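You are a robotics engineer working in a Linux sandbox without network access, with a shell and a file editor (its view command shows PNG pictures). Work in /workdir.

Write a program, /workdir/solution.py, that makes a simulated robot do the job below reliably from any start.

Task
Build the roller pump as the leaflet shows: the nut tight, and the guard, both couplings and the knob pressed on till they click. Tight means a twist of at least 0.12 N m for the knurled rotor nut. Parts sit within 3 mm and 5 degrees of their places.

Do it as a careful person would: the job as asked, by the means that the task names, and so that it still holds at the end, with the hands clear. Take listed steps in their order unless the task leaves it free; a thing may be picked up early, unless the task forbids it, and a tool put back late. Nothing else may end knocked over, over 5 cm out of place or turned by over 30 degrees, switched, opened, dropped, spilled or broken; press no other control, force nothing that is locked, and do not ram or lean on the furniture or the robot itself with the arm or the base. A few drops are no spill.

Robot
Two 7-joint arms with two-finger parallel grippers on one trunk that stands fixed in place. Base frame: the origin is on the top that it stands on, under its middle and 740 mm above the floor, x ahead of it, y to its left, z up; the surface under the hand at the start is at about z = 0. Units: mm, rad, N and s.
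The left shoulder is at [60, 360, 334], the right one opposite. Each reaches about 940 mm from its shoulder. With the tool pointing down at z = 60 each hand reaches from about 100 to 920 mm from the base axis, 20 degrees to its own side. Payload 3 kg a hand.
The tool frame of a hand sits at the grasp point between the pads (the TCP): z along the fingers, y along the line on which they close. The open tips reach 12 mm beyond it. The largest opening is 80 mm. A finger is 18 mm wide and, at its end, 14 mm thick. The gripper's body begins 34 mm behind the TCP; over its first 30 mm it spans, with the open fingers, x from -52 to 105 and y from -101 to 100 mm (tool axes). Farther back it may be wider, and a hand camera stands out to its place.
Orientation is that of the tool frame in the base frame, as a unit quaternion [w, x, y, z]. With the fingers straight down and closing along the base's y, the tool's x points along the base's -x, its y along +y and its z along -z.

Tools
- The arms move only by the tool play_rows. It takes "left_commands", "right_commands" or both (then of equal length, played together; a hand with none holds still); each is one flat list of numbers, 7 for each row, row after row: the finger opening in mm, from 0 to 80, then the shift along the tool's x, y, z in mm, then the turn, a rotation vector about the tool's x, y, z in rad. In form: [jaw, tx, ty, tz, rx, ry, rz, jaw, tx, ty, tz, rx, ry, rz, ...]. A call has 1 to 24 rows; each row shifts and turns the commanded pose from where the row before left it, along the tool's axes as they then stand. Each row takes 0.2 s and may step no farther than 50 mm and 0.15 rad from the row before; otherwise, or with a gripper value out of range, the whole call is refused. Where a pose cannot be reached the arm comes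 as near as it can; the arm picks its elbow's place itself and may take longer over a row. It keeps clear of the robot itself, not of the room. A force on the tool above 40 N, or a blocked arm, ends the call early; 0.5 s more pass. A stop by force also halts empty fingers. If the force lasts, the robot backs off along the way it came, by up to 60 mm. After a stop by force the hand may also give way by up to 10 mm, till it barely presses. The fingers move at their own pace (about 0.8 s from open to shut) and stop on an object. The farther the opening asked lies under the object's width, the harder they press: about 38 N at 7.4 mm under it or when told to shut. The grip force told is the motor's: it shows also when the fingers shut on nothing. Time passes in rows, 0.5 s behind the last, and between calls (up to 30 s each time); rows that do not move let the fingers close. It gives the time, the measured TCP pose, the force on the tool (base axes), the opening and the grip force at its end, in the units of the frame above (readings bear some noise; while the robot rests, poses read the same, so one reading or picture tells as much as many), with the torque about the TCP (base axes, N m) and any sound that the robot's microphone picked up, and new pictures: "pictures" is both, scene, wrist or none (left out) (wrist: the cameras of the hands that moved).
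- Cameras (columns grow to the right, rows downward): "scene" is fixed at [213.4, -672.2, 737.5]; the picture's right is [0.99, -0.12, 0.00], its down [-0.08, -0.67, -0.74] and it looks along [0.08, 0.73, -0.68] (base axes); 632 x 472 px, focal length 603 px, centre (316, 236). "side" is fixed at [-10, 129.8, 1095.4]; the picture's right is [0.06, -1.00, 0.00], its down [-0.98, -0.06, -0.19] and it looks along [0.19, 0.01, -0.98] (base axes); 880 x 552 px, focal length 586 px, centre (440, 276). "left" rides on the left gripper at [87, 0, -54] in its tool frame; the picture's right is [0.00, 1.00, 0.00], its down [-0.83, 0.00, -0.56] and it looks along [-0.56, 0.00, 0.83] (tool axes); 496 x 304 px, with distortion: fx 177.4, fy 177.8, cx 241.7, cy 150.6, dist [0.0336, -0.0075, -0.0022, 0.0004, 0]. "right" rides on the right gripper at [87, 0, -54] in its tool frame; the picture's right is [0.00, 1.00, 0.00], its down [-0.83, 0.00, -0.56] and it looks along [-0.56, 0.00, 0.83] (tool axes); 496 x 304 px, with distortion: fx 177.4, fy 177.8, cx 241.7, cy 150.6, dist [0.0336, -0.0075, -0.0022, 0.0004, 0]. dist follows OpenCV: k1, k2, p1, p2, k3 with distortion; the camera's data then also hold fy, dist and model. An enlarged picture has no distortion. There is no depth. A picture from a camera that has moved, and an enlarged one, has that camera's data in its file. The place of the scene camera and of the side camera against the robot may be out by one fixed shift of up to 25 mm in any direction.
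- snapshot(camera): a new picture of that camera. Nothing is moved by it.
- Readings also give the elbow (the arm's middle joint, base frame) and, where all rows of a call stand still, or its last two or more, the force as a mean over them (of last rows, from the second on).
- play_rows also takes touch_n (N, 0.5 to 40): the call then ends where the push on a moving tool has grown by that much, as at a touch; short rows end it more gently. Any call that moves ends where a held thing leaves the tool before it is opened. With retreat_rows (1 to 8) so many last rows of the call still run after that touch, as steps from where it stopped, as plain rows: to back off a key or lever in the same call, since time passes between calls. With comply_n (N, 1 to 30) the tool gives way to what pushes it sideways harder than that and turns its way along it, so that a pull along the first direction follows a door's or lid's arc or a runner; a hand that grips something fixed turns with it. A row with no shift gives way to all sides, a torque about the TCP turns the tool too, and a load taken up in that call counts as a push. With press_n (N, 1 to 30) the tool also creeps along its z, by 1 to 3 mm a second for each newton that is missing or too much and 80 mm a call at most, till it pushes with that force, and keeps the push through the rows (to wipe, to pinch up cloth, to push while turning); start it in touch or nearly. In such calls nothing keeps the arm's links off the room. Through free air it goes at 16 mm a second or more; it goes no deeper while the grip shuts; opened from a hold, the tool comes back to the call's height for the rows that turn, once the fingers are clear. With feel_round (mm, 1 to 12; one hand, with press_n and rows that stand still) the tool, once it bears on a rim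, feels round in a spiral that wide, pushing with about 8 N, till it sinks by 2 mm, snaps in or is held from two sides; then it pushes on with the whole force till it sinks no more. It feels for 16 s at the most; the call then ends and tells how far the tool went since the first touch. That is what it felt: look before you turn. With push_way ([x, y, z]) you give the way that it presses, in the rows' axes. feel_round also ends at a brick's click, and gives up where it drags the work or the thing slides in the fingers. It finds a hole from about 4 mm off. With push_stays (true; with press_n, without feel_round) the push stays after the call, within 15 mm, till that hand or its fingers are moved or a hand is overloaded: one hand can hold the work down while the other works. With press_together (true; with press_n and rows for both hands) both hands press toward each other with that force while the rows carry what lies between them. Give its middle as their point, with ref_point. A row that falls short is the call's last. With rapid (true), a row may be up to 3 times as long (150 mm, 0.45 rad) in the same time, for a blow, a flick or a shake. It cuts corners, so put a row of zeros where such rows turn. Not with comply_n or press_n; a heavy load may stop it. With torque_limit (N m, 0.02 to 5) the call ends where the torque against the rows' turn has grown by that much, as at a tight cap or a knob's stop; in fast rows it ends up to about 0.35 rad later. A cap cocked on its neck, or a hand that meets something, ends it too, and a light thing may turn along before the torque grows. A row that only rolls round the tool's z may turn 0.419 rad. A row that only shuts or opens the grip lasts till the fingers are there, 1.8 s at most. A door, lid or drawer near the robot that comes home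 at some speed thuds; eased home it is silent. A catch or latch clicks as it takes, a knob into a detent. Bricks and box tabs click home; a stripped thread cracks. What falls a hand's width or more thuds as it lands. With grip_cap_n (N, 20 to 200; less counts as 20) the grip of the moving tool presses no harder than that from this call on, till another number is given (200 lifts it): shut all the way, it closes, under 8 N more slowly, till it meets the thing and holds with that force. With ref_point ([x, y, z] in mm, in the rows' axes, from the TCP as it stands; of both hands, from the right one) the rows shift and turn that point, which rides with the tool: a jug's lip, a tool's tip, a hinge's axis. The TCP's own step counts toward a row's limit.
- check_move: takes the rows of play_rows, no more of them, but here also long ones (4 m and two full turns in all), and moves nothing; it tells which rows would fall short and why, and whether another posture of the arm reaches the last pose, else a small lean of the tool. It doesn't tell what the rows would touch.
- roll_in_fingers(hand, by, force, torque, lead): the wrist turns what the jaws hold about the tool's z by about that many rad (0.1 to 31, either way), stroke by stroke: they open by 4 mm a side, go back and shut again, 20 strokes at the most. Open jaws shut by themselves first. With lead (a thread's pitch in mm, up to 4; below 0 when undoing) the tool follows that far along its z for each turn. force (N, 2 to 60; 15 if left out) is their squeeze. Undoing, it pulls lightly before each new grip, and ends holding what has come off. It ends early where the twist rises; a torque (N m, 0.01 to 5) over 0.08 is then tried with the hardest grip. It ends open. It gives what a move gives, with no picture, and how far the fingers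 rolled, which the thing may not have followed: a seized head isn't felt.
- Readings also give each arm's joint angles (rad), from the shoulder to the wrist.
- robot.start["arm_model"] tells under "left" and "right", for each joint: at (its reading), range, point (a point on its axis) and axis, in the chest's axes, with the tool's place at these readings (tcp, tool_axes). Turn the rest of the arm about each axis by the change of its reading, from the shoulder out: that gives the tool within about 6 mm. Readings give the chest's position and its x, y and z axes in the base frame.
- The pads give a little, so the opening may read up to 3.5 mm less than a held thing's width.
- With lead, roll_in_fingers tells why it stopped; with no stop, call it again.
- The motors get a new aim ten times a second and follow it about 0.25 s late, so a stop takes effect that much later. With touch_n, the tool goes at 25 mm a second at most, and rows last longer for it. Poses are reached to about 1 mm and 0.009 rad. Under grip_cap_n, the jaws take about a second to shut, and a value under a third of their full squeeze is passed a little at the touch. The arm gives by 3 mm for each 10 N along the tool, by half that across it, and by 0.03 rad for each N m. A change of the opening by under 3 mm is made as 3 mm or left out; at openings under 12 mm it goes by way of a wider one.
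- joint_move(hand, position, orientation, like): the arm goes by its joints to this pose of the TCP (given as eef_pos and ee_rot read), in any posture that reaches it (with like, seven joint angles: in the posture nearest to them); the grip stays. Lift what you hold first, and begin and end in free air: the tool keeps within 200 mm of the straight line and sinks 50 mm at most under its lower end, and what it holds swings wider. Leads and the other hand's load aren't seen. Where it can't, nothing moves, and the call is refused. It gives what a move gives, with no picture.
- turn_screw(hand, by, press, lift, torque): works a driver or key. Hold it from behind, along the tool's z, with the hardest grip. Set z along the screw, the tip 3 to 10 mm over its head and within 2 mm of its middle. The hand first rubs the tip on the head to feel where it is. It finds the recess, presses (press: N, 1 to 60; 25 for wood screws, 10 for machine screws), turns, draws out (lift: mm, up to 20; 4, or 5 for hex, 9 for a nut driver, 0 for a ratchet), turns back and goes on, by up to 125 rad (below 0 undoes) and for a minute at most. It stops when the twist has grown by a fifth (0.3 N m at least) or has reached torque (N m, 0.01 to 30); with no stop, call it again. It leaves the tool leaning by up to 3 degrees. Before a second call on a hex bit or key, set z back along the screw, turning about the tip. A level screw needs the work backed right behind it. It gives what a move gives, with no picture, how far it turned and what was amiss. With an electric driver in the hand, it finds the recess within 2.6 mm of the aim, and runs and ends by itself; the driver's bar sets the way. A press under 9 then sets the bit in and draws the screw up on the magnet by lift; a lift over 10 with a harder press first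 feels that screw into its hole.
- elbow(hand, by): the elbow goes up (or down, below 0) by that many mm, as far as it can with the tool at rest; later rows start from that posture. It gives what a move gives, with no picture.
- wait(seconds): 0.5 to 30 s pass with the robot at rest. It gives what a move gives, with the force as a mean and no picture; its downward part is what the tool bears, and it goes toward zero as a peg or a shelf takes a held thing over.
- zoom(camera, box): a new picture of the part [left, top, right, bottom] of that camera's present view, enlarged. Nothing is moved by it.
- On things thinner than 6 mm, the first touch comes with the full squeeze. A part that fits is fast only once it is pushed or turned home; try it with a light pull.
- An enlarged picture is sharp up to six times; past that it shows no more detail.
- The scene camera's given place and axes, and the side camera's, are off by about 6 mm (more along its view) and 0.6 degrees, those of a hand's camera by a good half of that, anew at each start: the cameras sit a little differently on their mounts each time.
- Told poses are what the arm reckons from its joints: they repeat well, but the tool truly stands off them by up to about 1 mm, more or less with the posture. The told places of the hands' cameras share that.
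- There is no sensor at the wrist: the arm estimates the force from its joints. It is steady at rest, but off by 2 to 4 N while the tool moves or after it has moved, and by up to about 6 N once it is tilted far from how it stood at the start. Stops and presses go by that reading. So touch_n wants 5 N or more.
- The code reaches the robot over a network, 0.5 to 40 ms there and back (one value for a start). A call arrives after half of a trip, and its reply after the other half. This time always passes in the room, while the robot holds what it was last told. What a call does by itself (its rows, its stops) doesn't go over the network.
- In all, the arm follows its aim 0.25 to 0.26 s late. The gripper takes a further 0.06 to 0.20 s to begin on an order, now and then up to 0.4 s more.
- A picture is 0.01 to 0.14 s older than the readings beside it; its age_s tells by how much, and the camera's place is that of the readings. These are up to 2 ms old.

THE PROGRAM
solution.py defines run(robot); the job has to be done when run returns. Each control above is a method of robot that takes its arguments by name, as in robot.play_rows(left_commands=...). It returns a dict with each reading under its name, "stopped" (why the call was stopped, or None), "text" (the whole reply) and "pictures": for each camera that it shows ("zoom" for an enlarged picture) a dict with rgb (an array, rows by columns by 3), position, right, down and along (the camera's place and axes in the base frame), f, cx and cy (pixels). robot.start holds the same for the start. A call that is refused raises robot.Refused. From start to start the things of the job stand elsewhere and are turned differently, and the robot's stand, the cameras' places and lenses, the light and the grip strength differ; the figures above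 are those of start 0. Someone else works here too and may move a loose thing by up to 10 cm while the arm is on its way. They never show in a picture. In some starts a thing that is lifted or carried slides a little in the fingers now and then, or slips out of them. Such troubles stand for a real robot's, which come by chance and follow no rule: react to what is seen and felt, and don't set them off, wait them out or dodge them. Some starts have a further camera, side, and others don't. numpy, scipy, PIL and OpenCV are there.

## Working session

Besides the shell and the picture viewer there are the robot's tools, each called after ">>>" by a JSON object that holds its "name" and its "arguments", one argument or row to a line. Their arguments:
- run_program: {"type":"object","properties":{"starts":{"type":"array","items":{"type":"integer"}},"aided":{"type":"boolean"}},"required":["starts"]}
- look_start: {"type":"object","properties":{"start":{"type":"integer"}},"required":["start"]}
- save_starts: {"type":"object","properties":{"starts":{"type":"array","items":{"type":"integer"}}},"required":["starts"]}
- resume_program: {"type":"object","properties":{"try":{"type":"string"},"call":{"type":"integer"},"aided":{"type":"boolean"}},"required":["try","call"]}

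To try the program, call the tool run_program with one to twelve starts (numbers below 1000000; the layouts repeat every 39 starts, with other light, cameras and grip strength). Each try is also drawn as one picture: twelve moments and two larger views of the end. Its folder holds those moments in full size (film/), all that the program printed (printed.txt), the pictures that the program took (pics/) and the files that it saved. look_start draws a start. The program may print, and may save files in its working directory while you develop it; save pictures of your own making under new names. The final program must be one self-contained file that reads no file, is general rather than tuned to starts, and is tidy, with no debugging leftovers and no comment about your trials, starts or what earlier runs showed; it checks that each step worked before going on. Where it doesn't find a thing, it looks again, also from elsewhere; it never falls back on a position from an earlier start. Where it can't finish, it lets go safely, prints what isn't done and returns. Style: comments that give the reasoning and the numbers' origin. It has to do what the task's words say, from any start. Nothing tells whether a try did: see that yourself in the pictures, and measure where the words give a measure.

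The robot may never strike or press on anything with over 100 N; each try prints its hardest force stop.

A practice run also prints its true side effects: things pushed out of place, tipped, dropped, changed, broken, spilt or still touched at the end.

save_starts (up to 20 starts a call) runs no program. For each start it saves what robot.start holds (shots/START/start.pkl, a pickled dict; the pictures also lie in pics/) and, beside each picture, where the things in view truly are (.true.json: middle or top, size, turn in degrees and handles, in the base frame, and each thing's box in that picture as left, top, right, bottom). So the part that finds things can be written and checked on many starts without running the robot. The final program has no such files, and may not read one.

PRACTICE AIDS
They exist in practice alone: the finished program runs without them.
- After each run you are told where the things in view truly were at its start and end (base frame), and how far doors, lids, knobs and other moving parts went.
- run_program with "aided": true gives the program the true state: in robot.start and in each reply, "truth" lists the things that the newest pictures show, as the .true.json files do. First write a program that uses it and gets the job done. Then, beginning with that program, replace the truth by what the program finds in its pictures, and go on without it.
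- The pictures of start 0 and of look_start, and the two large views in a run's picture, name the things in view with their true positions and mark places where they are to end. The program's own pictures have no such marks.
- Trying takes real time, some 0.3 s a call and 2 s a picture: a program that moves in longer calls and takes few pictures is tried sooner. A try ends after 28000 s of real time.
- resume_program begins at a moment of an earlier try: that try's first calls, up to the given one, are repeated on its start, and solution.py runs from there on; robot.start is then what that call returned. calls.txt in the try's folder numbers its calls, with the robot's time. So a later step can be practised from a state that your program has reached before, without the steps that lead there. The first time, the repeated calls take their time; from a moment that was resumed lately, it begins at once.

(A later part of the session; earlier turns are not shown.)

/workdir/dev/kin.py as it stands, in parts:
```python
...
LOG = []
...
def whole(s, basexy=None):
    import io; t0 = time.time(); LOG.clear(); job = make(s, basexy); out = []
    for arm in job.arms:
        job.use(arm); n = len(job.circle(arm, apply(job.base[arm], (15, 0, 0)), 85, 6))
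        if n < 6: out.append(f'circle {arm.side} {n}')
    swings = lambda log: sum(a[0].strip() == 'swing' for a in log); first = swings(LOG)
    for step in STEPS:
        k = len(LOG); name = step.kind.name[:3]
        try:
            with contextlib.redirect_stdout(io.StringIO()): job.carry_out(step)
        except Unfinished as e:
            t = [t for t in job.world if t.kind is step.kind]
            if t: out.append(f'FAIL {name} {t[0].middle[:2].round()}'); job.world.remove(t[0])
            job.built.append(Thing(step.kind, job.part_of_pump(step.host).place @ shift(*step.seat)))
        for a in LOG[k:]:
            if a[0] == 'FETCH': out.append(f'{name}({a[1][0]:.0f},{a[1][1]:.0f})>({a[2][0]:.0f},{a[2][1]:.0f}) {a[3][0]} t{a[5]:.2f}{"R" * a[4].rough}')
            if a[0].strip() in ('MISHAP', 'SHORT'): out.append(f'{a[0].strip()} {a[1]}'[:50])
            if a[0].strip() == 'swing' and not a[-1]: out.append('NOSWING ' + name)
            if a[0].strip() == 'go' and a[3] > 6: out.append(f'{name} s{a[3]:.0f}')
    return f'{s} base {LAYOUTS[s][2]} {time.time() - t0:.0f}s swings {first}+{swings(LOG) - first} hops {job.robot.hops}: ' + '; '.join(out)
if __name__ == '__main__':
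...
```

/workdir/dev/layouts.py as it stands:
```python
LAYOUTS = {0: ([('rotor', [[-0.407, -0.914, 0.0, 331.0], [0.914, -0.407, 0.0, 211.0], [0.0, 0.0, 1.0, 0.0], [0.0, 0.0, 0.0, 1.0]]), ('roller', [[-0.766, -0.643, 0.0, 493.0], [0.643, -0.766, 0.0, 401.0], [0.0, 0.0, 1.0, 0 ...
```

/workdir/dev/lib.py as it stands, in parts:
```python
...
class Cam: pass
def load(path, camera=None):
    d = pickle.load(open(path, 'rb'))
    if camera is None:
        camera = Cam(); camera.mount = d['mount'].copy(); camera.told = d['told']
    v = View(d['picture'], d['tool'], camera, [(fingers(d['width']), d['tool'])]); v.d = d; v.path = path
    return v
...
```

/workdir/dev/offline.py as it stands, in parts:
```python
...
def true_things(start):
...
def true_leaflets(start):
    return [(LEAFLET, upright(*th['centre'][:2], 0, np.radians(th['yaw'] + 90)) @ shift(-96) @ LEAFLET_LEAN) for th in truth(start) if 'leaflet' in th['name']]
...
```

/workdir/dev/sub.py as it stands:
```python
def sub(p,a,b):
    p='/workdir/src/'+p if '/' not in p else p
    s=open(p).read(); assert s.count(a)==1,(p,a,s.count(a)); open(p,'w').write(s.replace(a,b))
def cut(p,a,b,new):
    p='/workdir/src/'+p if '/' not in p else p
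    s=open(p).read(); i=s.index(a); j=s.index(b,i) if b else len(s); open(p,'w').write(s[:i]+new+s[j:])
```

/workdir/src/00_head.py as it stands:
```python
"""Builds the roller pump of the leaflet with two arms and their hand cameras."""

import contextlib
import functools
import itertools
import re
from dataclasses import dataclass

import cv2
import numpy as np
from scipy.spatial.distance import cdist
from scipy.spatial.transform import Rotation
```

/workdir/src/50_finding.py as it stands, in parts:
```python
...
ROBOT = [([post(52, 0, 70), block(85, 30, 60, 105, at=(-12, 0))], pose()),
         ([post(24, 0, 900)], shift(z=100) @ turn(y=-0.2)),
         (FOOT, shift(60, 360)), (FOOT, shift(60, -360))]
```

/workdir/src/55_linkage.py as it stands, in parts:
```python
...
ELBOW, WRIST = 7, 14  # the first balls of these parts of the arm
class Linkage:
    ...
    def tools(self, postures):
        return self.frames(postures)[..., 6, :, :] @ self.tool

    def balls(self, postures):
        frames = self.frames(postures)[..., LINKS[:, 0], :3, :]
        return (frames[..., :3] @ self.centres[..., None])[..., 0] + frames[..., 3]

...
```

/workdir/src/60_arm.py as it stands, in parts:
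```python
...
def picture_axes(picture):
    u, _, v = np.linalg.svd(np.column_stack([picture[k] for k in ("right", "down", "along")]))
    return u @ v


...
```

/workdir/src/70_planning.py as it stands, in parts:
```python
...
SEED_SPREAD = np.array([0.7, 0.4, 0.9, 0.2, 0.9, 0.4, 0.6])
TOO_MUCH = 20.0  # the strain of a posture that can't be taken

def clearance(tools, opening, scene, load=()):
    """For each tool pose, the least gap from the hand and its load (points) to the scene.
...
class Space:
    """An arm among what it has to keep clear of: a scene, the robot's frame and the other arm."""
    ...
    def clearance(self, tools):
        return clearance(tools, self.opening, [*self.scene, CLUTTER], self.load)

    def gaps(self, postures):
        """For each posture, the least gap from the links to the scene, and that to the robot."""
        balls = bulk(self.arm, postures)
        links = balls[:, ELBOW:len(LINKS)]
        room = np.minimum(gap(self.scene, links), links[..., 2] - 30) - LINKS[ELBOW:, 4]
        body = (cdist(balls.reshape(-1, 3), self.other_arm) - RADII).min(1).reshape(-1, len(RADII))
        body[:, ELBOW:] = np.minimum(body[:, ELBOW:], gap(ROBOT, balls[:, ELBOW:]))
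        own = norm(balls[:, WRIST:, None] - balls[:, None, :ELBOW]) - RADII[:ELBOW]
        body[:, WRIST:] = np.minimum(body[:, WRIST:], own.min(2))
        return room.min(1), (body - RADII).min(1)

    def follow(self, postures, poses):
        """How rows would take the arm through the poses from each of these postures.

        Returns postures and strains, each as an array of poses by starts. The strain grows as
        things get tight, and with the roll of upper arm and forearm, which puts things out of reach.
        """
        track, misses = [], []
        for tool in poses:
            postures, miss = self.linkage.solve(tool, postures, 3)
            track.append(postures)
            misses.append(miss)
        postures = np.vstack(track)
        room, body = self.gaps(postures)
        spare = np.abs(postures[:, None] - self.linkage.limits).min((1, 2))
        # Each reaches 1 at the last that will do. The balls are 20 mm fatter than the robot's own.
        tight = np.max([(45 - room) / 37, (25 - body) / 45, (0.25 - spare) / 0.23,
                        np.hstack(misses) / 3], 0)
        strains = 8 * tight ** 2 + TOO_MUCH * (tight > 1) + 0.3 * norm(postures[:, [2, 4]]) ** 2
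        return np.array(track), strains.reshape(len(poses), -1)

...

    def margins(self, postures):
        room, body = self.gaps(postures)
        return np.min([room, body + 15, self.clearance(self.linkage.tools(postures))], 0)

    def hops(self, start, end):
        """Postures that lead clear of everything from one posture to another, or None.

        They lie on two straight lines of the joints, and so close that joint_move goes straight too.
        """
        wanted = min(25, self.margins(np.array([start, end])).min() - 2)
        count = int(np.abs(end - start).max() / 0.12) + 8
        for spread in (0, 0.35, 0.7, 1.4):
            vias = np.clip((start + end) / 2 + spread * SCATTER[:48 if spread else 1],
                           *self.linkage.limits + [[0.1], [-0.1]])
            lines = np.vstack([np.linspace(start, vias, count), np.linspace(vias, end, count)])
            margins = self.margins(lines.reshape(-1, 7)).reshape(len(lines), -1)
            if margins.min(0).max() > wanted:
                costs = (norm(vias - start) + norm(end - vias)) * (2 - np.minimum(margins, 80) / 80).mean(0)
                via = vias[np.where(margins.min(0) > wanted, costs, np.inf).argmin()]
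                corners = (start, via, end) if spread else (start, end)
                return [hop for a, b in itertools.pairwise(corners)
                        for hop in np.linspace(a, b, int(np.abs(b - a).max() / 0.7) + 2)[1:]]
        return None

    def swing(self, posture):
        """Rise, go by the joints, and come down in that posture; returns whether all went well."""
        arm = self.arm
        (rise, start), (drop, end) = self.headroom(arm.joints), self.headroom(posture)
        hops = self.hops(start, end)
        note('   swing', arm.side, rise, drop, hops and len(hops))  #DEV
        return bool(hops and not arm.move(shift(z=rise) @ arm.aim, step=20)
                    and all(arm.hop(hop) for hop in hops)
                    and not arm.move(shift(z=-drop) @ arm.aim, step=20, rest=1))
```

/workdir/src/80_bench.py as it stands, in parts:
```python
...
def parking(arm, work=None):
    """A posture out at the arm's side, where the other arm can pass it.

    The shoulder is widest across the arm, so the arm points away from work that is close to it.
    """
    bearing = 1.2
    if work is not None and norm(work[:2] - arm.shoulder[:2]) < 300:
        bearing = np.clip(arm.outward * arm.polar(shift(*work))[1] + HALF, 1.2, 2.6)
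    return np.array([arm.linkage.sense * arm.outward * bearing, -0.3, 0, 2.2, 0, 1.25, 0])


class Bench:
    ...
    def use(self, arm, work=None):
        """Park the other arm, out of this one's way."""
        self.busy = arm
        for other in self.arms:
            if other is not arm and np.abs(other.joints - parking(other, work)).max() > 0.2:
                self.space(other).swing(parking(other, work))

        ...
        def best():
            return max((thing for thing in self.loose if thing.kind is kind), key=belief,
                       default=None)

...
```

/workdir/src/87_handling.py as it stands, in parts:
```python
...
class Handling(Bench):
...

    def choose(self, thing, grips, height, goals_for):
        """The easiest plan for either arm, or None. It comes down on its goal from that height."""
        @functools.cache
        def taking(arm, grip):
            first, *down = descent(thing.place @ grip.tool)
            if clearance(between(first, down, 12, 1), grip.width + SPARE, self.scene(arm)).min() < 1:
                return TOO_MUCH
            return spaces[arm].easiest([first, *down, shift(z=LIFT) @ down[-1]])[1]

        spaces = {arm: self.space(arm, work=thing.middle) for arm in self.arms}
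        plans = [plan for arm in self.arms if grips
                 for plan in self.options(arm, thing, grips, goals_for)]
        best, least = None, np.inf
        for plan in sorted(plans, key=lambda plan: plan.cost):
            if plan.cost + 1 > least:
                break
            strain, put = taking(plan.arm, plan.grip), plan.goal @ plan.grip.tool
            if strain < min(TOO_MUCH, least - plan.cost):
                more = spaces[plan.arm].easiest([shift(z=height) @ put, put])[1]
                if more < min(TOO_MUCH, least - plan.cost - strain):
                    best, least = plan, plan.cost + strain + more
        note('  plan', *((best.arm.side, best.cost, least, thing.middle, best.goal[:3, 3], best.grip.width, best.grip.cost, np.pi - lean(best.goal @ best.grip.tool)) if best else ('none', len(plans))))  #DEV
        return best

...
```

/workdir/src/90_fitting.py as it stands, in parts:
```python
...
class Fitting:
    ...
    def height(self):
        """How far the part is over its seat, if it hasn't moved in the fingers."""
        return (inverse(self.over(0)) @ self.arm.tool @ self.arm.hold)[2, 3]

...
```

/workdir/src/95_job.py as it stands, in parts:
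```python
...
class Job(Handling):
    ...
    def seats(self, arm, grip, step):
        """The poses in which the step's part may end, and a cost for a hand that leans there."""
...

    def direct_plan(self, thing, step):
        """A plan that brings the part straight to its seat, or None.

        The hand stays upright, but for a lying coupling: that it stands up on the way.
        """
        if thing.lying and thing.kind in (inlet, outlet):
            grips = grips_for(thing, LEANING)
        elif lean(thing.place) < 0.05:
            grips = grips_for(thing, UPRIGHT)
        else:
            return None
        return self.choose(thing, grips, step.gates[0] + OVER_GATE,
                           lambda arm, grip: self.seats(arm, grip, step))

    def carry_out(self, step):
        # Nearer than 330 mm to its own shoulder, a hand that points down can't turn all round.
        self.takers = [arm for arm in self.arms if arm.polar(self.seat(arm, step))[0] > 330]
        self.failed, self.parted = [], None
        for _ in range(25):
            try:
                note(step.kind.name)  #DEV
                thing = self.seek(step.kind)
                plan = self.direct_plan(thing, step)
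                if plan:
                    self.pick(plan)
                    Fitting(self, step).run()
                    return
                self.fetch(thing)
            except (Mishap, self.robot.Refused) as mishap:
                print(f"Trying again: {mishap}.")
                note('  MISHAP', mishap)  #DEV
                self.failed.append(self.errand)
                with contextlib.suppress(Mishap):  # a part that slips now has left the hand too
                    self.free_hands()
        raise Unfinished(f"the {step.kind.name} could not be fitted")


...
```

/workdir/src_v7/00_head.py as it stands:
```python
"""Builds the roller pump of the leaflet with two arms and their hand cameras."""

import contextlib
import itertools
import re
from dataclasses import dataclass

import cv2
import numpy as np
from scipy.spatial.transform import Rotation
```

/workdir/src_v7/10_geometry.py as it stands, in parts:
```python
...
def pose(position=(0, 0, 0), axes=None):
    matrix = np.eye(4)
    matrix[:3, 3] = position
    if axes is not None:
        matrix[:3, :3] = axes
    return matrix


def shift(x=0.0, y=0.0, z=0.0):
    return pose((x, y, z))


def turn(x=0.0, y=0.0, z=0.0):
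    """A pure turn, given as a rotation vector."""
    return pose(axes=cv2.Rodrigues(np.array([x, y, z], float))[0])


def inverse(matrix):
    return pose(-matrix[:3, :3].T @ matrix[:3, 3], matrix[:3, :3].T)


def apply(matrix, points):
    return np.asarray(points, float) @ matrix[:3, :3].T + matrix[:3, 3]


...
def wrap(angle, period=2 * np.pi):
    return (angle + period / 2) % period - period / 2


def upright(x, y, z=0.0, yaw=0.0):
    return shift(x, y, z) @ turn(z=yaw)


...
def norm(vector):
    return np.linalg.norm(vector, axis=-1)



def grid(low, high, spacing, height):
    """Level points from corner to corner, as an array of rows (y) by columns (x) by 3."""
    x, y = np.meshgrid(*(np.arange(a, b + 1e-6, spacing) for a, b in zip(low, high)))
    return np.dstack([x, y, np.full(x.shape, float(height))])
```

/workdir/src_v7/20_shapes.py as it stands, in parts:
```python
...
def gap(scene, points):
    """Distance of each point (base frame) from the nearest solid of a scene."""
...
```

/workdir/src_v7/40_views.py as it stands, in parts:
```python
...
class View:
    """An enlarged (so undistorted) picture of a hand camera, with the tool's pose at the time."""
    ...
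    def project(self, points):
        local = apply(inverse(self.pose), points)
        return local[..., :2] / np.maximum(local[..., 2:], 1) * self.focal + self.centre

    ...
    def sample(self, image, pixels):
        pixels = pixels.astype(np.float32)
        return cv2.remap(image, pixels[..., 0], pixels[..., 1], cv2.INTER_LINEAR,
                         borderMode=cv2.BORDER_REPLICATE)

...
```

```bash
cd /workdir && export OMP_NUM_THREADS=1 OPENBLAS_NUM_THREADS=1; cat > /tmp/t2.py <<'E'
__name__='x'
exec(open('/workdir/dev/kin.py').read())
_h=Space.hops
cnt=[0]
def hops(self,a,b):
    r=_h(self,a,b)
    if r is None:
        print('NOHOPS',self.arm.side,a,b,self.linkage.tools(a)[:3,3],self.linkage.tools(b)[:3,3],self.gaps(np.array([a,b])),self.clearance(self.linkage.tools(np.array([a,b]))))
        l=np.linspace(a,b,15); print(self.margins(l)); print([o.joints for o in JOB[0].arms])
        cnt[0]+=1
        if cnt[0]>1: raise SystemExit
    return r
Space.hops=hops
JOB=[]
_m=make
def make(*a): JOB.append(_m(*a)); return JOB[0]
try: whole(8)
finally:
    for a in LOG[-16:]: print(*a)
E
python3 /tmp/t2.py
```

```text
  plan right 2.1816352300706283 4.165990846309285 [361. 225.   4.] [180.  -54.   74.1] 48 0.0 0.0
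   swing left 0.0 0.0 3
   go right [361.  225.   93.4] 1.4282677959527825e-09 rows
   go right [180.  -54.  125.6] 1.9843556334082488 rows
  plan none 0
  plan none 0
  plan right 4.318575091346128 5.587206360183559 [ 11. 256.   7.] [350. 140.   0.] 24 0.45 0.4500000000000002
   go right [  5.24 235.94  93.24] 1.2456158722744823 ('swing', array([ 1.12,  0.55,  0.47,  2.14, -1.43,  0.32,  1.54]))
   swing right 67.49999806047359 72.43418591936941 4
   go right [351.27 140.31  77.72] 0.02301544816265654 rows
FETCH [ 11. 256.   7.] [350. 140.  -1.] right Grip(tool=array([[-0.  , -1.  ,  0.  ,  0.  ],
       [-0.9 ,  0.  ,  0.43, -1.3 ],
       [-0.43,  0.  , -0.9 , 17.72],
       [ 0.  ,  0.  ,  0.  ,  1.  ]]), width=24, cost=0.45, rough=False) -0.45
  plan left 4.008879483734236 4.364787999998237 [350. 140.   7.] [180.  -54.   82.1] 24 0.0 2.5809568260370952e-08
   swing right 141.26652610788778 0.0 None
   go left [350. 140.  95.] 49.4433382750485 ('swing', array([ 0.65,  0.02,  0.  ,  2.84,  0.  ,  0.28, -0.68]))
  MISHAP the nut could not be reached
  plan left 4.0617185291271625 4.418311950667734 [350. 140.   7.] [180.  -54.   82.1] 24 0.0 1.4901161193847656e-08
```

```bash
cd /workdir && export OMP_NUM_THREADS=1 OPENBLAS_NUM_THREADS=1; sed -i "s/^_h=Space.hops/_h=Space.hops\nimport functools; print=functools.partial(print,file=sys.stderr)/; s/for a in LOG\[-16:\]: print(\*a)/print([(round(p[0,3]),round(p[1,3])) for _,p in JOB[0].fixed])/" /tmp/t2.py; python3 /tmp/t2.py
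```

```text
NOHOPS right [-0.08  1.09  1.39  1.69 -0.68  1.5  -1.92] [-1.2  -0.3  -0.    2.2  -0.    1.25  0.  ] [363.91 143.46 220.  ] [ 227.71 -790.41  406.53] (array([125.39, 303.7 ]), array([180.77, 221.89])) [ 71.9  294.64]
[ 71.9  -13.69 -22.5  -43.08 -62.5  -62.5  -62.5  -62.5  -62.5  -62.5  -10.22  59.66 142.82 224.08 236.89]
[array([-1.2 , -0.3 , -0.  ,  2.2 , -0.  ,  1.25, -0.  ]), array([-0.01,  1.25,  1.2 ,  1.72, -0.83,  1.31, -1.95])]
Trying again: the nut could not be reached.
NOHOPS right [-0.08  1.09  1.39  1.69 -0.68  1.5  -1.92] [-1.2  -0.3  -0.    2.2  -0.    1.25  0.  ] [363.91 143.46 220.  ] [ 227.71 -790.41  406.53] (array([125.39, 303.7 ]), array([180.77, 221.89])) [ 71.9  294.64]
[ 71.9  -13.69 -22.5  -43.08 -62.5  -62.5  -62.5  -62.5  -62.5  -62.5  -10.22  59.66 142.82 224.08 236.89]
[array([-1.2 , -0.31,  0.  ,  2.05,  0.  ,  1.4 , -0.  ]), array([-0.01,  1.25,  1.2 ,  1.72, -0.83,  1.31, -1.95])]
[(1125, 0), (425, -116)]
```

```bash
cd /workdir && export OMP_NUM_THREADS=1 OPENBLAS_NUM_THREADS=1; python3 - <<'E'
exec(open('/workdir/dev/sub.py').read())
cut('70_planning.py','    def hops(','    def swing(','''    def hops(self, start, end):
        """Postures that lead clear of everything from one posture to another, or None.

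        The way is sought through postures that are scattered between the straight line of the
        joints and the tucked arm. Only those legs are checked that a shortest way would use.
        """
        @functools.cache
        def clear(a, b):
            line = np.linspace(nodes[a], nodes[b], int(lengths[a, b] / 0.05) + 2)
            return self.margins(line).min() > min(wanted[a], wanted[b])

        random = np.random.default_rng(0)
        nodes = np.linspace(start, end, 300) + random.normal(0, 0.35, (300, 7))
        nodes[:, 1:6] += random.random((300, 1)) * (TUCKED[1:6] - nodes[:, 1:6])
        nodes = np.clip(nodes, *self.linkage.limits + [[0.1], [-0.1]])
        nodes = np.vstack([start, end, nodes[self.margins(nodes) > 45]])
        wanted = np.minimum(self.margins(nodes) - 2, 30)
        lengths = cdist(nodes, nodes)
        costs = 0.5 + lengths ** 2  # short legs are more often clear
        for _ in range(200):
            _, toward = dijkstra(costs, indices=1, return_predecessors=True)
            if toward[0] < 0:
                break
            chain = [0]
            while chain[-1] != 1:
                chain.append(toward[chain[-1]])
            for a, b in itertools.pairwise(chain):
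                costs[a, b] = costs[b, a] = costs[a, b] if clear(a, b) else np.inf
            if all(clear(a, b) for a, b in itertools.pairwise(chain)):
                hops = []
                while len(chain) > 1:  # cut corners, in hops so short that joint_move goes straight
                    k = max(k for k in range(1, len(chain)) if clear(chain[0], chain[k]))
                    count = int(np.abs(nodes[chain[k]] - nodes[chain[0]]).max() / 0.7) + 2
                    hops += list(np.linspace(nodes[chain[0]], nodes[chain[k]], count)[1:])
                    chain = chain[k:]
                return hops
        return None

''')
sub('70_planning.py','TOO_MUCH = 20.0','TUCKED = np.array([0, -0.4, 0, 2.3, 0, 1.25, 0])  # the hand points down, 430 mm out and 400 mm up\nTOO_MUCH = 20.0')
sub('00_head.py','from scipy.spatial.distance','from scipy.sparse.csgraph import dijkstra\nfrom scipy.spatial.distance')
sub('80_bench.py','np.array([arm.linkage.sense * arm.outward * bearing, -0.3, 0, 2.2, 0, 1.25, 0])','np.array([arm.linkage.sense * arm.outward * bearing, *TUCKED[1:]])')
sub('/workdir/dev/kin.py',"'; '.join(out)","'; '.join(out)[:420]")
E
timeout 570 python3 dev/kin.py 8 1 3 5 6 7 9 10 11 12 13 14 15 16 17 18 19 20 21 22
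```

```text
8 base [180.0, -54.0] 142s swings 2+38 hops 64: nut(11,256)>(350,140) r t-0.45; NOSWING nut; nut s49; MISHAP the nut could not be reached; NOSWING nut; nut s49; MISHAP the nut could not be reached; NOSWING nut; nut s49; MISHAP the nut could not be reached; NOSWING nut; nut s49; MISHAP the nut could not be reached; NOSWING nut; nut s49; MISHAP the nut could not be reached; NOSWING nut; nut s49; MISHAP the nut could not be reached; SHORT 4.090088284397879; NOSWING n
1 base [272.0, -110.0] 19s swings 2+12 hops 48: 
3 base [272.0, -18.0] 24s swings 3+10 hops 36: rot s7; gua(247,-422)>(400,-480) r t0.70; inl(343,15)>(439,121) l t0.70R
5 base [292.0, -126.0] 36s swings 2+9 hops 37: rol s7; kno(465,-372)>(400,70) r t0.00; out(175,-362)>(400,73) l t-0.45R; inl(398,-207)>(408,73) l t0.00; inl(410,58)>(409,104) l t0.85
6 base [272.0, -34.0] 13s swings 4+11 hops 38: 
7 base [268.0, -14.0] 18s swings 2+8 hops 28: inl(461,95)>(384,181) l t0.00
9 base [272.0, -106.0] 34s swings 2+8 hops 23: gua(175,-456)>(410,-460) r t0.85; kno(303,-531)>(400,70) r t0.30; out(180,-271)>(378,93) l t0.00R
10 base [228.0, 106.0] 34s swings 4+13 hops 53: pla(189,416)>(370,-130) l t0.85; nut(399,380)>(350,-130) r t0.55; out(323,87)>(351,-107) l t-0.25R
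11 base [272.0, -42.0] 17s swings 4+11 hops 51: kno s8
12 base [280.0, -42.0] 18s swings 4+10 hops 50: gua s9; SHORT 29.443673684251067
13 base [272.0, 66.0] 13s swings 3+8 hops 24: 
14 base [280.0, -46.0] 28s swings 3+13 hops 43: rol s7; kno(303,-431)>(440,100) l t0.70; inl(258,-222)>(462,93) l t0.00R
15 base [212.0, -54.0] 34s swings 2+10 hops 37: out s8; out(107,2)>(340,117) l t0.00R; inl(232,-198)>(354,99) l t0.00R
16 base [232.0, 50.0] 20s swings 3+10 hops 38: kno(302,-56)>(390,200) l t-0.25; FAIL inl [191. -56.]; MISHAP the inlet coupling is where no hand can get
17 base [224.0, 34.0] 37s swings 3+16 hops 55: out(401,-143)>(412,243) l t-0.45; NOSWING inl; inl s30; MISHAP the inlet coupling could not be reached; NOSWING inl; inl s30; MISHAP the inlet coupling could not be reached; NOSWING inl; inl s30; MISHAP the inlet coupling could not be reached
18 base [260.0, -22.0] 25s swings 4+13 hops 59: SHORT 2.1699584313479305; NOSWING inl; MISHAP no carry; inl(469,-307)>(443,-312) r t0.00
19 base [228.0, 10.0] 16s swings 3+10 hops 40: inl(406,91)>(389,161) l t0.00R
20 base [276.0, 174.0] 28s swings 2+20 hops 90: rol s9; pla s7; nut(425,413)>(400,-50) l t0.00; inl(193,250)>(330,-98) r t0.00R
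21 base [292.0, 66.0] 12s swings 2+10 hops 29: 
22 base [260.0, 94.0] 12s swings 2+8 hops 31: 
```

```bash
cd /workdir && export OMP_NUM_THREADS=1 OPENBLAS_NUM_THREADS=1; cat > /tmp/t2.py <<'E'
__name__='x'
exec(open('/workdir/dev/kin.py').read())
import functools as ft; pr=ft.partial(print,file=sys.stderr)
_h=Space.hops
class Out(BaseException): pass
def hops(self,a,b):
    t=time.time(); r=_h(self,a,b)
    if r is None:
        pr('NOHOPS',time.time()-t,self.arm.side,a,b,self.linkage.tools(a)[:3,3],self.linkage.tools(b)[:3,3],self.gaps(np.array([a,b])),self.clearance(self.linkage.tools(np.array([a,b]))))
        l=np.linspace(a,b,15); pr(self.gaps(l),self.clearance(self.linkage.tools(l))); pr([o.joints for o in JOB[-1].arms], [(round(p[0,3]),round(p[1,3])) for _,p in JOB[-1].fixed])
        pickle.dump((a,b),open('/tmp/ab.pkl','wb')); raise Out
    return r
Space.hops=hops
JOB=[]
_m=make
def make(*a): JOB.append(_m(*a)); return JOB[-1]
for s in (8,17,18):
    try: whole(s)
    except Out: pass
E
python3 /tmp/t2.py
```

```text
NOHOPS 3.5359253883361816 right [-0.08  1.09  1.39  1.69 -0.68  1.5  -1.92] [-1.2  -0.4  -0.    2.3  -0.    1.25 -0.  ] [363.91 143.46 220.  ] [ 215.91 -760.12  403.44] (array([125.39, 315.5 ]), array([180.77, 218.8 ])) [ 71.9  306.43]
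(array([125.39,  92.79,  60.46,  31.14,   7.72,  -7.09, -10.91,  -2.02,  20.52,  44.78,  78.76, 124.84, 181.31, 245.81, 315.5 ]), array([180.77, 189.81, 190.18, 190.92, 192.07, 193.66, 195.73, 198.28, 201.32, 204.83, 208.74, 212.95, 217.18, 219.54, 218.8 ])) [ 71.9  -11.26 -22.5  -34.9  -62.5  -62.5  -62.5  -62.5  -62.5  -48.97   5.79  75.95 158.64 239.74 306.43]
[array([-1.2 , -0.4 ,  0.  ,  2.3 , -0.  ,  1.25,  0.  ]), array([-0.01,  1.25,  1.2 ,  1.72, -0.83,  1.31, -1.95])] [(1125, 0), (425, -116)]
NOHOPS 5.01783013343811 right [-1.03  1.29  1.52  2.6  -0.38  1.01 -1.55] [-1.2  -0.4  -0.    2.3  -0.    1.25 -0.  ] [268.61 -44.   220.  ] [ 215.85 -760.03  403.56] (array([173.99, 363.58]), array([143.24, 211.47])) [103.88 346.51]
(array([173.99, 148.13, 129.59, 125.51, 134.64, 141.12, 167.23, 173.37, 176.07, 186.33, 204.83, 231.96, 267.74, 311.84, 363.58]), array([143.24, 149.67, 157.25, 165.96, 175.74, 181.28, 185.61, 190.2 , 195.03, 200.04, 205.13, 210.08, 213.47, 214.03, 211.47])) [103.88  64.37  34.83   4.1  -22.5  -22.5  -22.5   -8.17  13.48  55.1  106.17 163.82 223.14 283.   346.51]
[array([-1.2 , -0.4 ,  0.  ,  2.3 , -0.  ,  1.25, -0.  ]), array([-0.96,  1.29,  1.33,  2.58, -0.47,  0.92, -1.63])] [(1173, 0), (473, 0)]
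NOHOPS 6.459315538406372 right [-1.7   0.86  1.83  2.58 -0.96  1.1  -2.2 ] [ 2.75  0.41 -0.97  2.94 -1.61  1.23  0.05] [ 467.03 -306.76  220.  ] [239.57 -84.52 152.37] (array([256.9 , 155.28]), array([114.01,  -1.1 ])) [86.42 31.69]
(array([256.9 , 216.8 , 193.1 , 136.35,  80.88,  47.67,  45.07,  48.86,  53.86,  65.75,  82.33, 101.58, 118.63, 137.03, 155.28]), array([114.01,  97.23,  84.35,  75.95,  72.19,  72.69,  42.36,   8.92,  10.07,  24.98,  34.05,  37.64,  24.1 ,  13.22,  -1.1 ])) [ 86.42  66.98  32.11 -14.09 -25.   -46.47 -68.79 -79.35 -76.08 -60.34 -34.22 -25.   -22.22  -2.2   31.69]
[array([-1.2 , -0.4 , -0.  ,  2.3 ,  0.  ,  1.25,  0.  ]), array([-1.34,  0.84,  1.27,  2.56, -1.32,  0.83, -2.01])] [(1219, 0), (519, -48)]
```

```bash
cd /workdir && export OMP_NUM_THREADS=1 OPENBLAS_NUM_THREADS=1; python3 - <<'E'
exec(open('/workdir/dev/sub.py').read())
cut('70_planning.py','    def hops(','    def swing(','''    def hops(self, start, end):
        """Postures that lead clear of everything from one posture to another, or None.

        A tree of ways grows from each end, towards postures that are scattered between the ends
        and the tucked arm, till the two trees meet.
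        """
        def line(a, b, step):
            return np.linspace(a, b, int(norm(b - a) / step) + 2)

        def farthest(a, b):
            """How far the arm gets from a towards b. Near the ends it makes do with their margins."""
            postures = line(a, b, 0.05)
            wanted = (margins - 2 + 30 * cdist(postures, ends)).min(1).clip(max=30)
            return postures[max(np.cumprod(self.margins(postures) > wanted).sum() - 1, 0)]

        ends, random = np.array([start, end]), np.random.default_rng(0)
        margins, trees = self.margins(ends), ([[start]], [[end]])
        for k in range(200):
            aim = start + random.random() * (end - start)
            aim[1:6] += random.random() * (TUCKED - aim)[1:6]
            aim = np.clip(aim + random.normal(0, min(k / 20, 0.7), 7), *self.linkage.limits * 0.97)
            for tree in (trees[k % 2], trees[1 - k % 2]):
                way = min(tree, key=lambda way: norm(way[-1] - aim))
                aim = farthest(way[-1], aim)
                tree.append([*way, aim])
            if np.allclose(trees[0][-1][-1], trees[1][-1][-1]):
                corners, hops = trees[0][-1] + trees[1][-1][-2::-1], [start]
                while len(corners) > 1:  # cut corners, in hops so short that joint_move goes straight
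                    cut = next((j for j in range(len(corners) - 1, 1, -1)
                                if np.allclose(farthest(corners[0], corners[j]), corners[j])), 1)
                    hops += list(line(corners[0], corners[cut], 0.9)[1:])
                    corners = corners[cut:]
                return hops[1:]
        return None

''')
sub('00_head.py','from scipy.sparse.csgraph import dijkstra\n','')
E
python3 /tmp/t2.py; timeout 500 python3 dev/kin.py 8 17 18 16 23 24 25 26 27 28 29 30 31 32 33 34 35 36 37 38
```

```text
8 base [180.0, -54.0] 45s swings 2+14 hops 61: nut(11,256)>(350,140) r t-0.45; gua(202,-531)>(350,180) r t0.55; NOSWING inl; MISHAP no carry; inl(321,-387)>(346,79) l t-0.25
17 base [224.0, 34.0] 20s swings 3+12 hops 54: out(401,-143)>(412,243) l t-0.45
18 base [260.0, -22.0] 33s swings 4+13 hops 61: SHORT 2.1699584313479305; NOSWING inl; MISHAP no carry; inl(469,-307)>(443,-312) r t0.00
16 base [232.0, 50.0] 18s swings 3+10 hops 35: kno(302,-56)>(390,200) l t-0.25; FAIL inl [191. -56.]; MISHAP the inlet coupling is where no hand can get
23 base [300.0, -14.0] 14s swings 2+14 hops 53: out(245,-149)>(391,184) l t0.55R
24 base [220.0, -10.0] 13s swings 4+13 hops 48: rol(236,82)>(220,200) r t-0.45
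25 base [284.0, -230.0] 48s swings 3+12 hops 66: pla s9; gua(219,-437)>(220,-10) r t0.70; kno(345,-468)>(390,-40) r t0.30; inl(431,-163)>(452,-65) l t0.00; inl s10
26 base [304.0, -26.0] 21s swings 2+11 hops 37: NOSWING inl; MISHAP no carry; inl(423,-237)>(463,-271) r t0.00
27 base [288.0, 26.0] 11s swings 2+12 hops 39: inl(328,-102)>(398,205) l t0.85R
28 base [272.0, -18.0] 43s swings 3+16 hops 67: inl(211,89)>(226,211) r t0.55; NOSWING inl; MISHAP no carry; inl(219,198)>(180,203) r t0.00; inl s7; NOSWING inl; MISHAP no carry; inl(180,188)>(380,203) l t0.85
29 base [280.0, -146.0] 32s swings 5+10 hops 69: nut s7; kno(267,-427)>(440,0) l t0.55; inl(294,16)>(291,76) r t0.85
30 base [268.0, -62.0] 12s swings 2+10 hops 42: FAIL rol [ 328. -155.]; MISHAP the roller is where no hand can get at it; FAIL rol [ 242. -173.]; MISHAP the roller is where no hand can get at it
31 base [280.0, 14.0] 19s swings 3+12 hops 58: inl(446,117)>(391,213) l t-0.45
32 base [288.0, -18.0] 17s swings 2+12 hops 42: out(344,46)>(393,181) l t-0.45R; inl(469,-178)>(450,132) l t0.00R
33 base [288.0, 66.0] 25s swings 2+6 hops 22: rol(302,418)>(410,450) l t0.55; out(260,-114)>(211,-199) l t0.00R
34 base [252.0, -18.0] 22s swings 3+12 hops 54: out(351,-72)>(403,152) l t0.00
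35 base [200.0, 26.0] 13s swings 3+12 hops 35: 
36 base [268.0, -22.0] 10s swings 3+11 hops 35: 
37 base [264.0, -46.0] 21s swings 3+13 hops 55: inl s8; NOSWING inl; MISHAP no carry; inl(352,-404)>(443,89) r t-0.45
38 base [304.0, -30.0] 10s swings 2+7 hops 20: rot s7; FAIL rol [ 369. -103.]; MISHAP the roller is where no hand can get at itNOHOPS 7.221633434295654 left [ 0.77  1.15  0.92  0.87 -0.59  1.34 -1.28] [ 1.09  0.68  0.73  1.89 -1.13  2.05 -0.37] [ 319.88 -387.57  220.  ] [ 158.48 -118.68  193.15] (array([199.52, 212.49]), array([62.18,  0.15])) [101.82  68.  ]
(array([199.52, 227.1 , 254.97, 265.56, 271.87, 274.16, 268.6 , 263.47, 259.02, 255.19, 251.96, 242.91, 232.37, 222.2 , 212.49]), array([ 62.18,  30.93,   4.54, -13.82, -20.65, -58.04, -88.53, -84.87, -91.03, -91.48, -80.72, -74.16, -51.09, -25.03,   0.15])) [101.82 129.48 135.4  124.56 115.21 107.62 101.98  98.45  97.09  92.83  81.21  67.79  59.9   60.06  68.  ]
[array([ 0.78,  1.33,  0.86,  0.9 , -0.64,  1.14, -1.31]), array([-2.6 , -0.4 , -0.  ,  2.3 , -0.  ,  1.25, -0.  ])] [(1125, 0), (425, -116)]
NOHOPS 11.603193521499634 right [-1.7   0.86  1.83  2.58 -0.96  1.1  -2.2 ] [ 2.75  0.41 -0.97  2.94 -1.61  1.23  0.05] [ 467.03 -306.76  220.  ] [239.57 -84.52 152.37] (array([256.9 , 155.28]), array([114.01,  -1.1 ])) [86.42 31.69]
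(array([256.9 , 216.8 , 193.1 , 136.35,  80.88,  47.67,  45.07,  48.86,  53.86,  65.75,  82.33, 101.58, 118.63, 137.03, 155.28]), array([114.01,  97.23,  84.35,  75.95,  72.19,  72.69,  42.36,   8.92,  10.07,  24.98,  34.05,  37.64,  24.1 ,  13.22,  -1.1 ])) [ 86.42  66.98  32.11 -14.09 -25.   -46.47 -68.79 -79.35 -76.08 -60.34 -34.22 -25.   -22.22  -2.2   31.69]
[array([-1.2 , -0.4 , -0.  ,  2.3 ,  0.  ,  1.25,  0.  ]), array([-1.34,  0.84,  1.27,  2.56, -1.32,  0.83, -2.01])] [(1219, 0), (519, -48)]
```

```bash
cd /workdir && cat dev/mk_layouts.py; python3 - <<'E'
import json,glob,pickle,numpy as np
print(json.load(open('/workdir/shots/16/pics/000_scene.true.json'))['things'][0])
seen={}
for f in sorted(glob.glob('/workdir/runs/*/state00.pkl')):
    s=int(f.split('start')[1].split('/')[0])%39; b=pickle.load(open(f,'rb'))['base'][0]; seen[s]=(round(b[0,3]),round(b[1,3]),round(np.degrees(np.arctan2(b[1,0],b[0,0]))))
print(sorted(seen.items()))
E
```

```text
exec(open('/workdir/dev/offline.py').read())
L={}
for s in range(39):
    st=pickle.load(open(f'/workdir/shots/{s}/start.pkl','rb')); th=true_things(s); lf=true_leaflets(s)
    sc=[(t.kind.solids,t.place) for t in th]; pts=grid((-68,-56),(112,56),12,5).reshape(-1,3); best=(-9,None)
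    P=grid((180,-330),(340,250),4,46).reshape(-1,3); merit=np.zeros(len(P))
    ang=np.linspace(0,2*np.pi,24,endpoint=False); ring=lambda r,z: np.column_stack([r*np.cos(ang),r*np.sin(ang),np.full(24,z)])
    for name in ('scene','side'):
        if name not in st['pictures']: continue
        pic=st['pictures'][name]; c=Cam(); c.mount=pose(); v=View(pic,pose(pic['position'],picture_axes(pic)),c)
        f=lambda r,z: v.sample(v.lab[...,0],v.project(P[:,None]+ring(r,z)))
        m=np.median(np.minimum(f(32,0),f(50,0))-f(40,3),1); k=m.argmax()
        if m[k]>best[0]: best=(m[k],P[k],name)
    g=gap(sc,apply(upright(*best[1][:2],0,-np.pi/2),pts)).min()
    L[s]=([(t.kind.name,t.place.round(3).tolist()) for t in th],[p.round(3).tolist() for _,p in lf],best[1][:2].tolist())
    print(s,best[1][:2].astype(int),round(best[0]),best[2][:2],round(g),end=' | ')
open('/workdir/dev/layouts.py','w').write('LAYOUTS = '+repr(L)+'\n')
{'name': 'pump rotor', 'centre': [264.0, 394.0, 16.0], 'size': [48.0, 48.0, 32.0], 'yaw': 133.0, 'tilt': 0, 'foot_top_z': [0.0, 33.0], 'box': [399, 177, 425, 202]}
[(1, (275, -128, -90)), (2, (275, -128, -90)), (4, (275, 72, -90)), (5, (275, -128, -90)), (7, (275, -28, -90)), (8, (175, -78, -90)), (11, (275, -27, -90)), (15, (225, -29, -90)), (18, (275, -29, -90)), (19, (225, 22, -90)), (20, (275, 172, -90)), (30, (275, -28, -90)), (37, (275, -28, -90)), (38, (275, -28, -90))]
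```

```bash
cd /workdir && export OMP_NUM_THREADS=1 OPENBLAS_NUM_THREADS=1; cat > dev/mk_layouts.py <<'E'
exec(open('/workdir/dev/offline.py').read())
from scipy.optimize import least_squares
L={}
for s in range(39):
    st=pickle.load(open(f'/workdir/shots/{s}/start.pkl','rb')); th=true_things(s); lf=true_leaflets(s); best=(-9,None)
    P=grid((160,-280),(340,250),2,46).reshape(-1,3)
    P=P[(np.abs(wrap(P[:,0]-175,50))<9)&(np.abs(wrap(P[:,1]-22,50))<9)]
    ang=np.linspace(0,2*np.pi,24,endpoint=False); ring=lambda r,z: np.column_stack([r*np.cos(ang),r*np.sin(ang),np.full(24,z)])
    for name in ('scene','side'):
        if name not in st['pictures']: continue
        pic=st['pictures'][name]; c=Cam(); c.mount=pose(); T=pose(pic['position'],picture_axes(pic))
        tt=[t for t in json.load(open(f'/workdir/shots/{s}/pics/000_{name}.true.json'))['things'] if max(t['size'])<130]
        X=np.array([t['centre'] for t in tt]); U=np.array([np.reshape(t['box'],(2,2)).mean(0) for t in tt])
        def res(p):
            l=apply(inverse(shift(*p[:3])@T@turn(*p[3:]/1000)),X); return np.r_[(l[:,:2]/l[:,2:]*pic['f']+[pic['cx'],pic['cy']]-U).ravel(),p/15]
        p=least_squares(res,np.zeros(6),loss='soft_l1').x
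        v=View(pic,shift(*p[:3])@T@turn(*p[3:]/1000),c)
        f=lambda r,z: v.sample(v.lab[...,0],v.project(P[:,None]+ring(r,z)))
        m=np.median(np.minimum(f(32,0),f(50,0))-f(40,3),1); k=m.argmax()
        if m[k]>best[0]: best=(m[k],P[k],name)
    xy=[175+50*round((best[1][0]-175)/50),22+50*round((best[1][1]-22)/50)]
    g=gap([(t.kind.solids,t.place) for t in th],apply(upright(*xy,0,-np.pi/2),grid((-68,-56),(112,56),12,5).reshape(-1,3))).min()
    L[s]=([(t.kind.name,t.place.round(3).tolist()) for t in th],[p.round(3).tolist() for _,p in lf],xy)
    print(s,xy,(best[1][:2]-xy).astype(int),round(best[0]),round(g),len(th),end=' | ')
open('/workdir/dev/layouts.py','w').write('LAYOUTS = '+repr(L)+'\n')
E
python3 dev/mk_layouts.py
```

```text
Traceback (most recent call last):
  File "/workdir/dev/mk_layouts.py", line 13, in <module>
    X=np.array([t['centre'] for t in tt]); U=np.array([np.reshape(t['box'],(2,2)).mean(0) for t in tt])
                                                                  ~^^^^^^^
KeyError: 'box'
```

```bash
cd /workdir && export OMP_NUM_THREADS=1 OPENBLAS_NUM_THREADS=1; sed -i "s/if max(t\['size'\])<130\]/if max(t['size'])<130 and 'box' in t]/" dev/mk_layouts.py; python3 dev/mk_layouts.py
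```

```text
0 [225, 72] [1 2] 46 25 12 | 1 [275, -128] [1 0] 55 15 12 | 2 [275, -128] [-1  2] 50 8 12 | 3 [275, -28] [-1 -2] 55 9 12 | 4 [275, 72] [1 0] 39 57 12 | 5 [275, -128] [-1 -4] 46 34 12 | 6 [275, -28] [-1  0] 46 24 12 | 7 [275, -28] [-1  0] 60 20 12 | 8 [175, -78] [-1 -2] 45 5 12 | 9 [275, -128] [ 1 -2] 46 31 12 | 10 [225, 122] [-1 -4] 43 38 12 | 11 [275, -28] [-1  2] 53 53 12 | 12 [275, -28] [1 0] 38 29 12 | 13 [275, 72] [-1  0] 40 41 12 | 14 [275, -28] [-1  0] 57 31 12 | 15 [225, -28] [1 2] 47 46 11 | 16 [225, 72] [-1  0] 41 1 12 | 17 [225, 22] [ 1 -2] 44 44 12 | 18 [275, -28] [-1  0] 55 29 12 | 19 [225, 22] [-1  0] 54 21 12 | 20 [275, 172] [1 2] 38 22 12 | 21 [275, 72] [-1  0] 51 12 12 | 22 [275, 72] [-1 -2] 40 33 12 | 23 [275, -28] [-1  2] 52 1 12 | 24 [225, -28] [1 0] 38 32 12 | 25 [275, -228] [1 0] 47 28 11 | 26 [275, -28] [1 6] 44 47 12 | 27 [275, 22] [1 2] 51 5 12 | 28 [275, -28] [1 0] 40 4 12 | 29 [275, -128] [1 0] 57 23 12 | 30 [275, -28] [1 2] 48 5 12 | 31 [275, 22] [-1  0] 39 34 12 | 32 [275, -28] [-1 -2] 44 13 12 | 33 [275, 72] [-1 -2] 55 25 12 | 34 [275, -28] [-1  0] 44 12 12 | 35 [175, 22] [-1 -2] 56 27 12 | 36 [275, -28] [-1  2] 43 12 12 | 37 [275, -28] [-1  0] 51 15 12 | 38 [275, -28] [1 0] 39 32 12 | 
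```

```bash
cd /workdir && export OMP_NUM_THREADS=1 OPENBLAS_NUM_THREADS=1; python3 - <<'E'
exec(open('/workdir/dev/sub.py').read())
cut('70_planning.py','    def margins(','    def hops(','''    def margins(self, postures):
        """For each posture, the least gap from arm, hand and load to the scene and to the robot."""
        room, body = self.gaps(postures)
        return np.column_stack([np.minimum(room, self.clearance(self.linkage.tools(postures))), body])

''')
sub('70_planning.py','''            wanted = (margins - 2 + 30 * cdist(postures, ends)).min(1).clip(max=30)
            return postures[max(np.cumprod(self.margins(postures) > wanted).sum() - 1, 0)]''','''            wanted = margins - 2 + cdist(postures, ends)[..., None] * [30, 5]
            clear = (self.margins(postures) > np.minimum(wanted.min(1), [30, 10])).all(1)
            return postures[max(np.cumprod(clear).sum() - 1, 0)]''')
sub('70_planning.py','''        body[:, ELBOW:] = np.minimum(body[:, ELBOW:], gap(ROBOT, balls[:, ELBOW:]))
''','''        frame = gap(ROBOT, balls)
        frame[:, :WRIST] -= 20  # the robot stops an elbow or a forearm that comes nearer
        body[:, ELBOW:] = np.minimum(body, frame)[:, ELBOW:]
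''')
sub('70_planning.py','0.3 * norm(postures[:, [2, 4]]) ** 2','0.6 * norm(postures[:, [2, 4]]) ** 2')
sub('87_handling.py','''        best, least = None, np.inf
''','''        best, least = None, most
''')
sub('87_handling.py','''    def choose(self, thing, grips, height, goals_for):
        """The easiest plan for either arm, or None. It comes down on its goal from that height."""''','''    def choose(self, thing, grips, height, goals_for, most=np.inf):
        """The easiest plan for either arm, if it costs less than `most`, else None.

        The part comes down on its goal from that height.
        """''')
sub('87_handling.py','if plan.cost + 1 > least:','if plan.cost + (best is not None) > least:')
sub('95_job.py','def direct_plan(self, thing, step):','def direct_plan(self, thing, step, most):')
sub('95_job.py','self.seats(arm, grip, step))','self.seats(arm, grip, step), most)')
sub('95_job.py','for _ in range(25):','for attempt in range(25):')
sub('95_job.py','plan = self.direct_plan(thing, step)','plan = self.direct_plan(thing, step, 14 + 6 * attempt)')
sub('/workdir/dev/kin.py',"            if a[0].strip() == 'go' and a[3] > 6: out.append(f'{name} s{a[3]:.0f}')","            if a[0].strip() == 'plan' and a[1] != 'none' and (a[3] > 12 or a[3] - a[2] > 6): out.append(f'{name} c{a[2]:.0f}+{a[3] - a[2]:.0f}')")
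sub('/workdir/dev/kin.py',"f'{s} base {LAYOUTS[s][2]} {time.time() - t0:.0f}s swings {first}+{swings(LOG) - first} hops {job.robot.hops}: '","f'{s} {time.time() - t0:.0f}s sw{swings(LOG)}: '")
E
python3 dev/kin.py > /tmp/kin.txt 2>&1; cat /tmp/kin.txt
```

```text
0 35s sw15: rol(91,52)>(390,-110) r t0.30; out(307,-73)>(358,-140) l t-0.25; inl c8+7; inl(142,175)>(370,-144) r t0.85
1 24s sw14: inl(388,-19)>(404,62) l t0.00; inl(400,48)>(439,54) l t0.85
2 27s sw14: kno(327,-468)>(380,60) r t0.30; inl(204,-273)>(391,67) l t0.00R; inl(379,59)>(420,64) l t0.85
3 28s sw15: rot(114,7)>(410,-250) r t-0.45; gua(247,-422)>(400,-480) r t0.70; inl(344,18)>(449,101) l t0.70R
4 31s sw15: rol(146,272)>(420,-140) r t-0.45; out(122,-20)>(226,-201) l t-0.45R; inl(456,-23)>(463,192) l t0.00R
5 44s sw14: rol(97,21)>(300,120) r t0.85; kno(465,-372)>(440,10) r t0.00; out(176,-360)>(327,101) l t-0.45R; inl(401,-207)>(425,52) l t0.00; inl(419,38)>(419,84) l t0.85
6 10s sw15: 
7 17s sw13: inl(459,96)>(390,173) l t0.00; inl c8+5
8 56s sw20: rol c5+8; nut(11,256)>(350,140) r t-0.45; gua(202,-531)>(350,180) r t0.70; inl(319,-388)>(346,49) r t0.55; inl c7+5
9 33s sw16: gua(175,-456)>(400,50) r t0.85; kno(303,-531)>(400,50) r t0.30; out(181,-268)>(378,73) l t0.00; inl(362,-328)>(439,6) r t0.85
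10 32s sw16: pla(189,416)>(370,-130) l t0.85; nut(399,380)>(350,-130) r t0.55; gua c6+8; out(323,90)>(311,-117) l t-0.25R; inl(315,-40)>(352,-97) l t0.85
11 15s sw16: kno c4+8
12 21s sw12: gua(303,-470)>(390,-510) r t0.55; SHORT 6.1792953078185215
13 11s sw11: 
14 32s sw16: rol(85,48)>(220,190) r t0.70; kno(303,-431)>(400,150) l t0.70; inl c11+2
15 36s sw16: out c12+7; out(108,-0)>(396,121) l t0.00R; inl(235,-198)>(360,163) l t0.00R; inl c7+7; NOSWING inl; MISHAP no carry; inl(360,148)>(396,131) l t0.85; inl c11+2
16 22s sw14: rol(106,38)>(420,-330) r t0.30; FAIL inl [189. -55.]; MISHAP the inlet coupling is where no hand can get
17 16s sw14: out(400,-140)>(424,-318) r t0.55; inl(320,-177)>(398,-113) l t-0.45
18 22s sw12: inl c10+4
19 14s sw15: inl(405,88)>(389,171) l t0.00R; inl c8+5; SHORT 69.42213074377167; SHORT 80.13858808516692; SHORT 82.87458455965621
20 51s sw19: rol(348,477)>(400,-50) l t0.30; pla c11+4; pla(191,371)>(380,-60) r t-0.25R; nut(425,413)>(400,-50) l t0.00; gua c6+7; inl(191,248)>(330,-98) r t0.00R
21 12s sw14: 
22 11s sw11: 
23 21s sw16: FAIL out [ 248. -149.]; MISHAP the outlet coupling is where no hand can ge; inl c7+6; NOSWING inl; MISHAP no carry; inl(455,146)>(429,193) l t0.55; inl c9+5
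24 13s sw15: 
25 38s sw13: rol(391,-466)>(370,-10) r t0.30; pla c3+11; gua(219,-437)>(220,-10) r t0.85; kno(345,-468)>(380,-40) r t0.30; inl(429,-165)>(427,-71) l t-0.45
26 19s sw14: inl c10+4
27 15s sw15: inl(326,-104)>(421,203) l t-0.25R
28 26s sw14: kno c4+8; inl(208,89)>(226,201) r t0.30; inl c10+4
29 44s sw15: nut c4+8; kno(267,-427)>(440,10) l t0.55; inl(297,15)>(330,98) r t0.00R; inl(319,89)>(359,94) r t-0.45
30 8s sw14: 
31 18s sw12: inl(445,119)>(442,245) l t-0.45
32 18s sw16: out(344,49)>(393,161) l t-0.25R; inl(470,-181)>(450,102) l t0.00R
33 26s sw10: rol(302,418)>(410,450) l t0.55; out(257,-113)>(221,-199) l t0.00R; inl(515,-277)>(234,-190) l t0.85
34 18s sw15: rol c9+5; out(354,-73)>(409,141) l t0.70
35 18s sw19: out(206,-154)>(425,-432) r t0.85; inl c11+3
36 9s sw15: 
37 14s sw11: inl(350,-402)>(423,-398) r t-0.45
38 21s sw14: rot(93,-37)>(220,190) r t-0.45; inl c10+4
```

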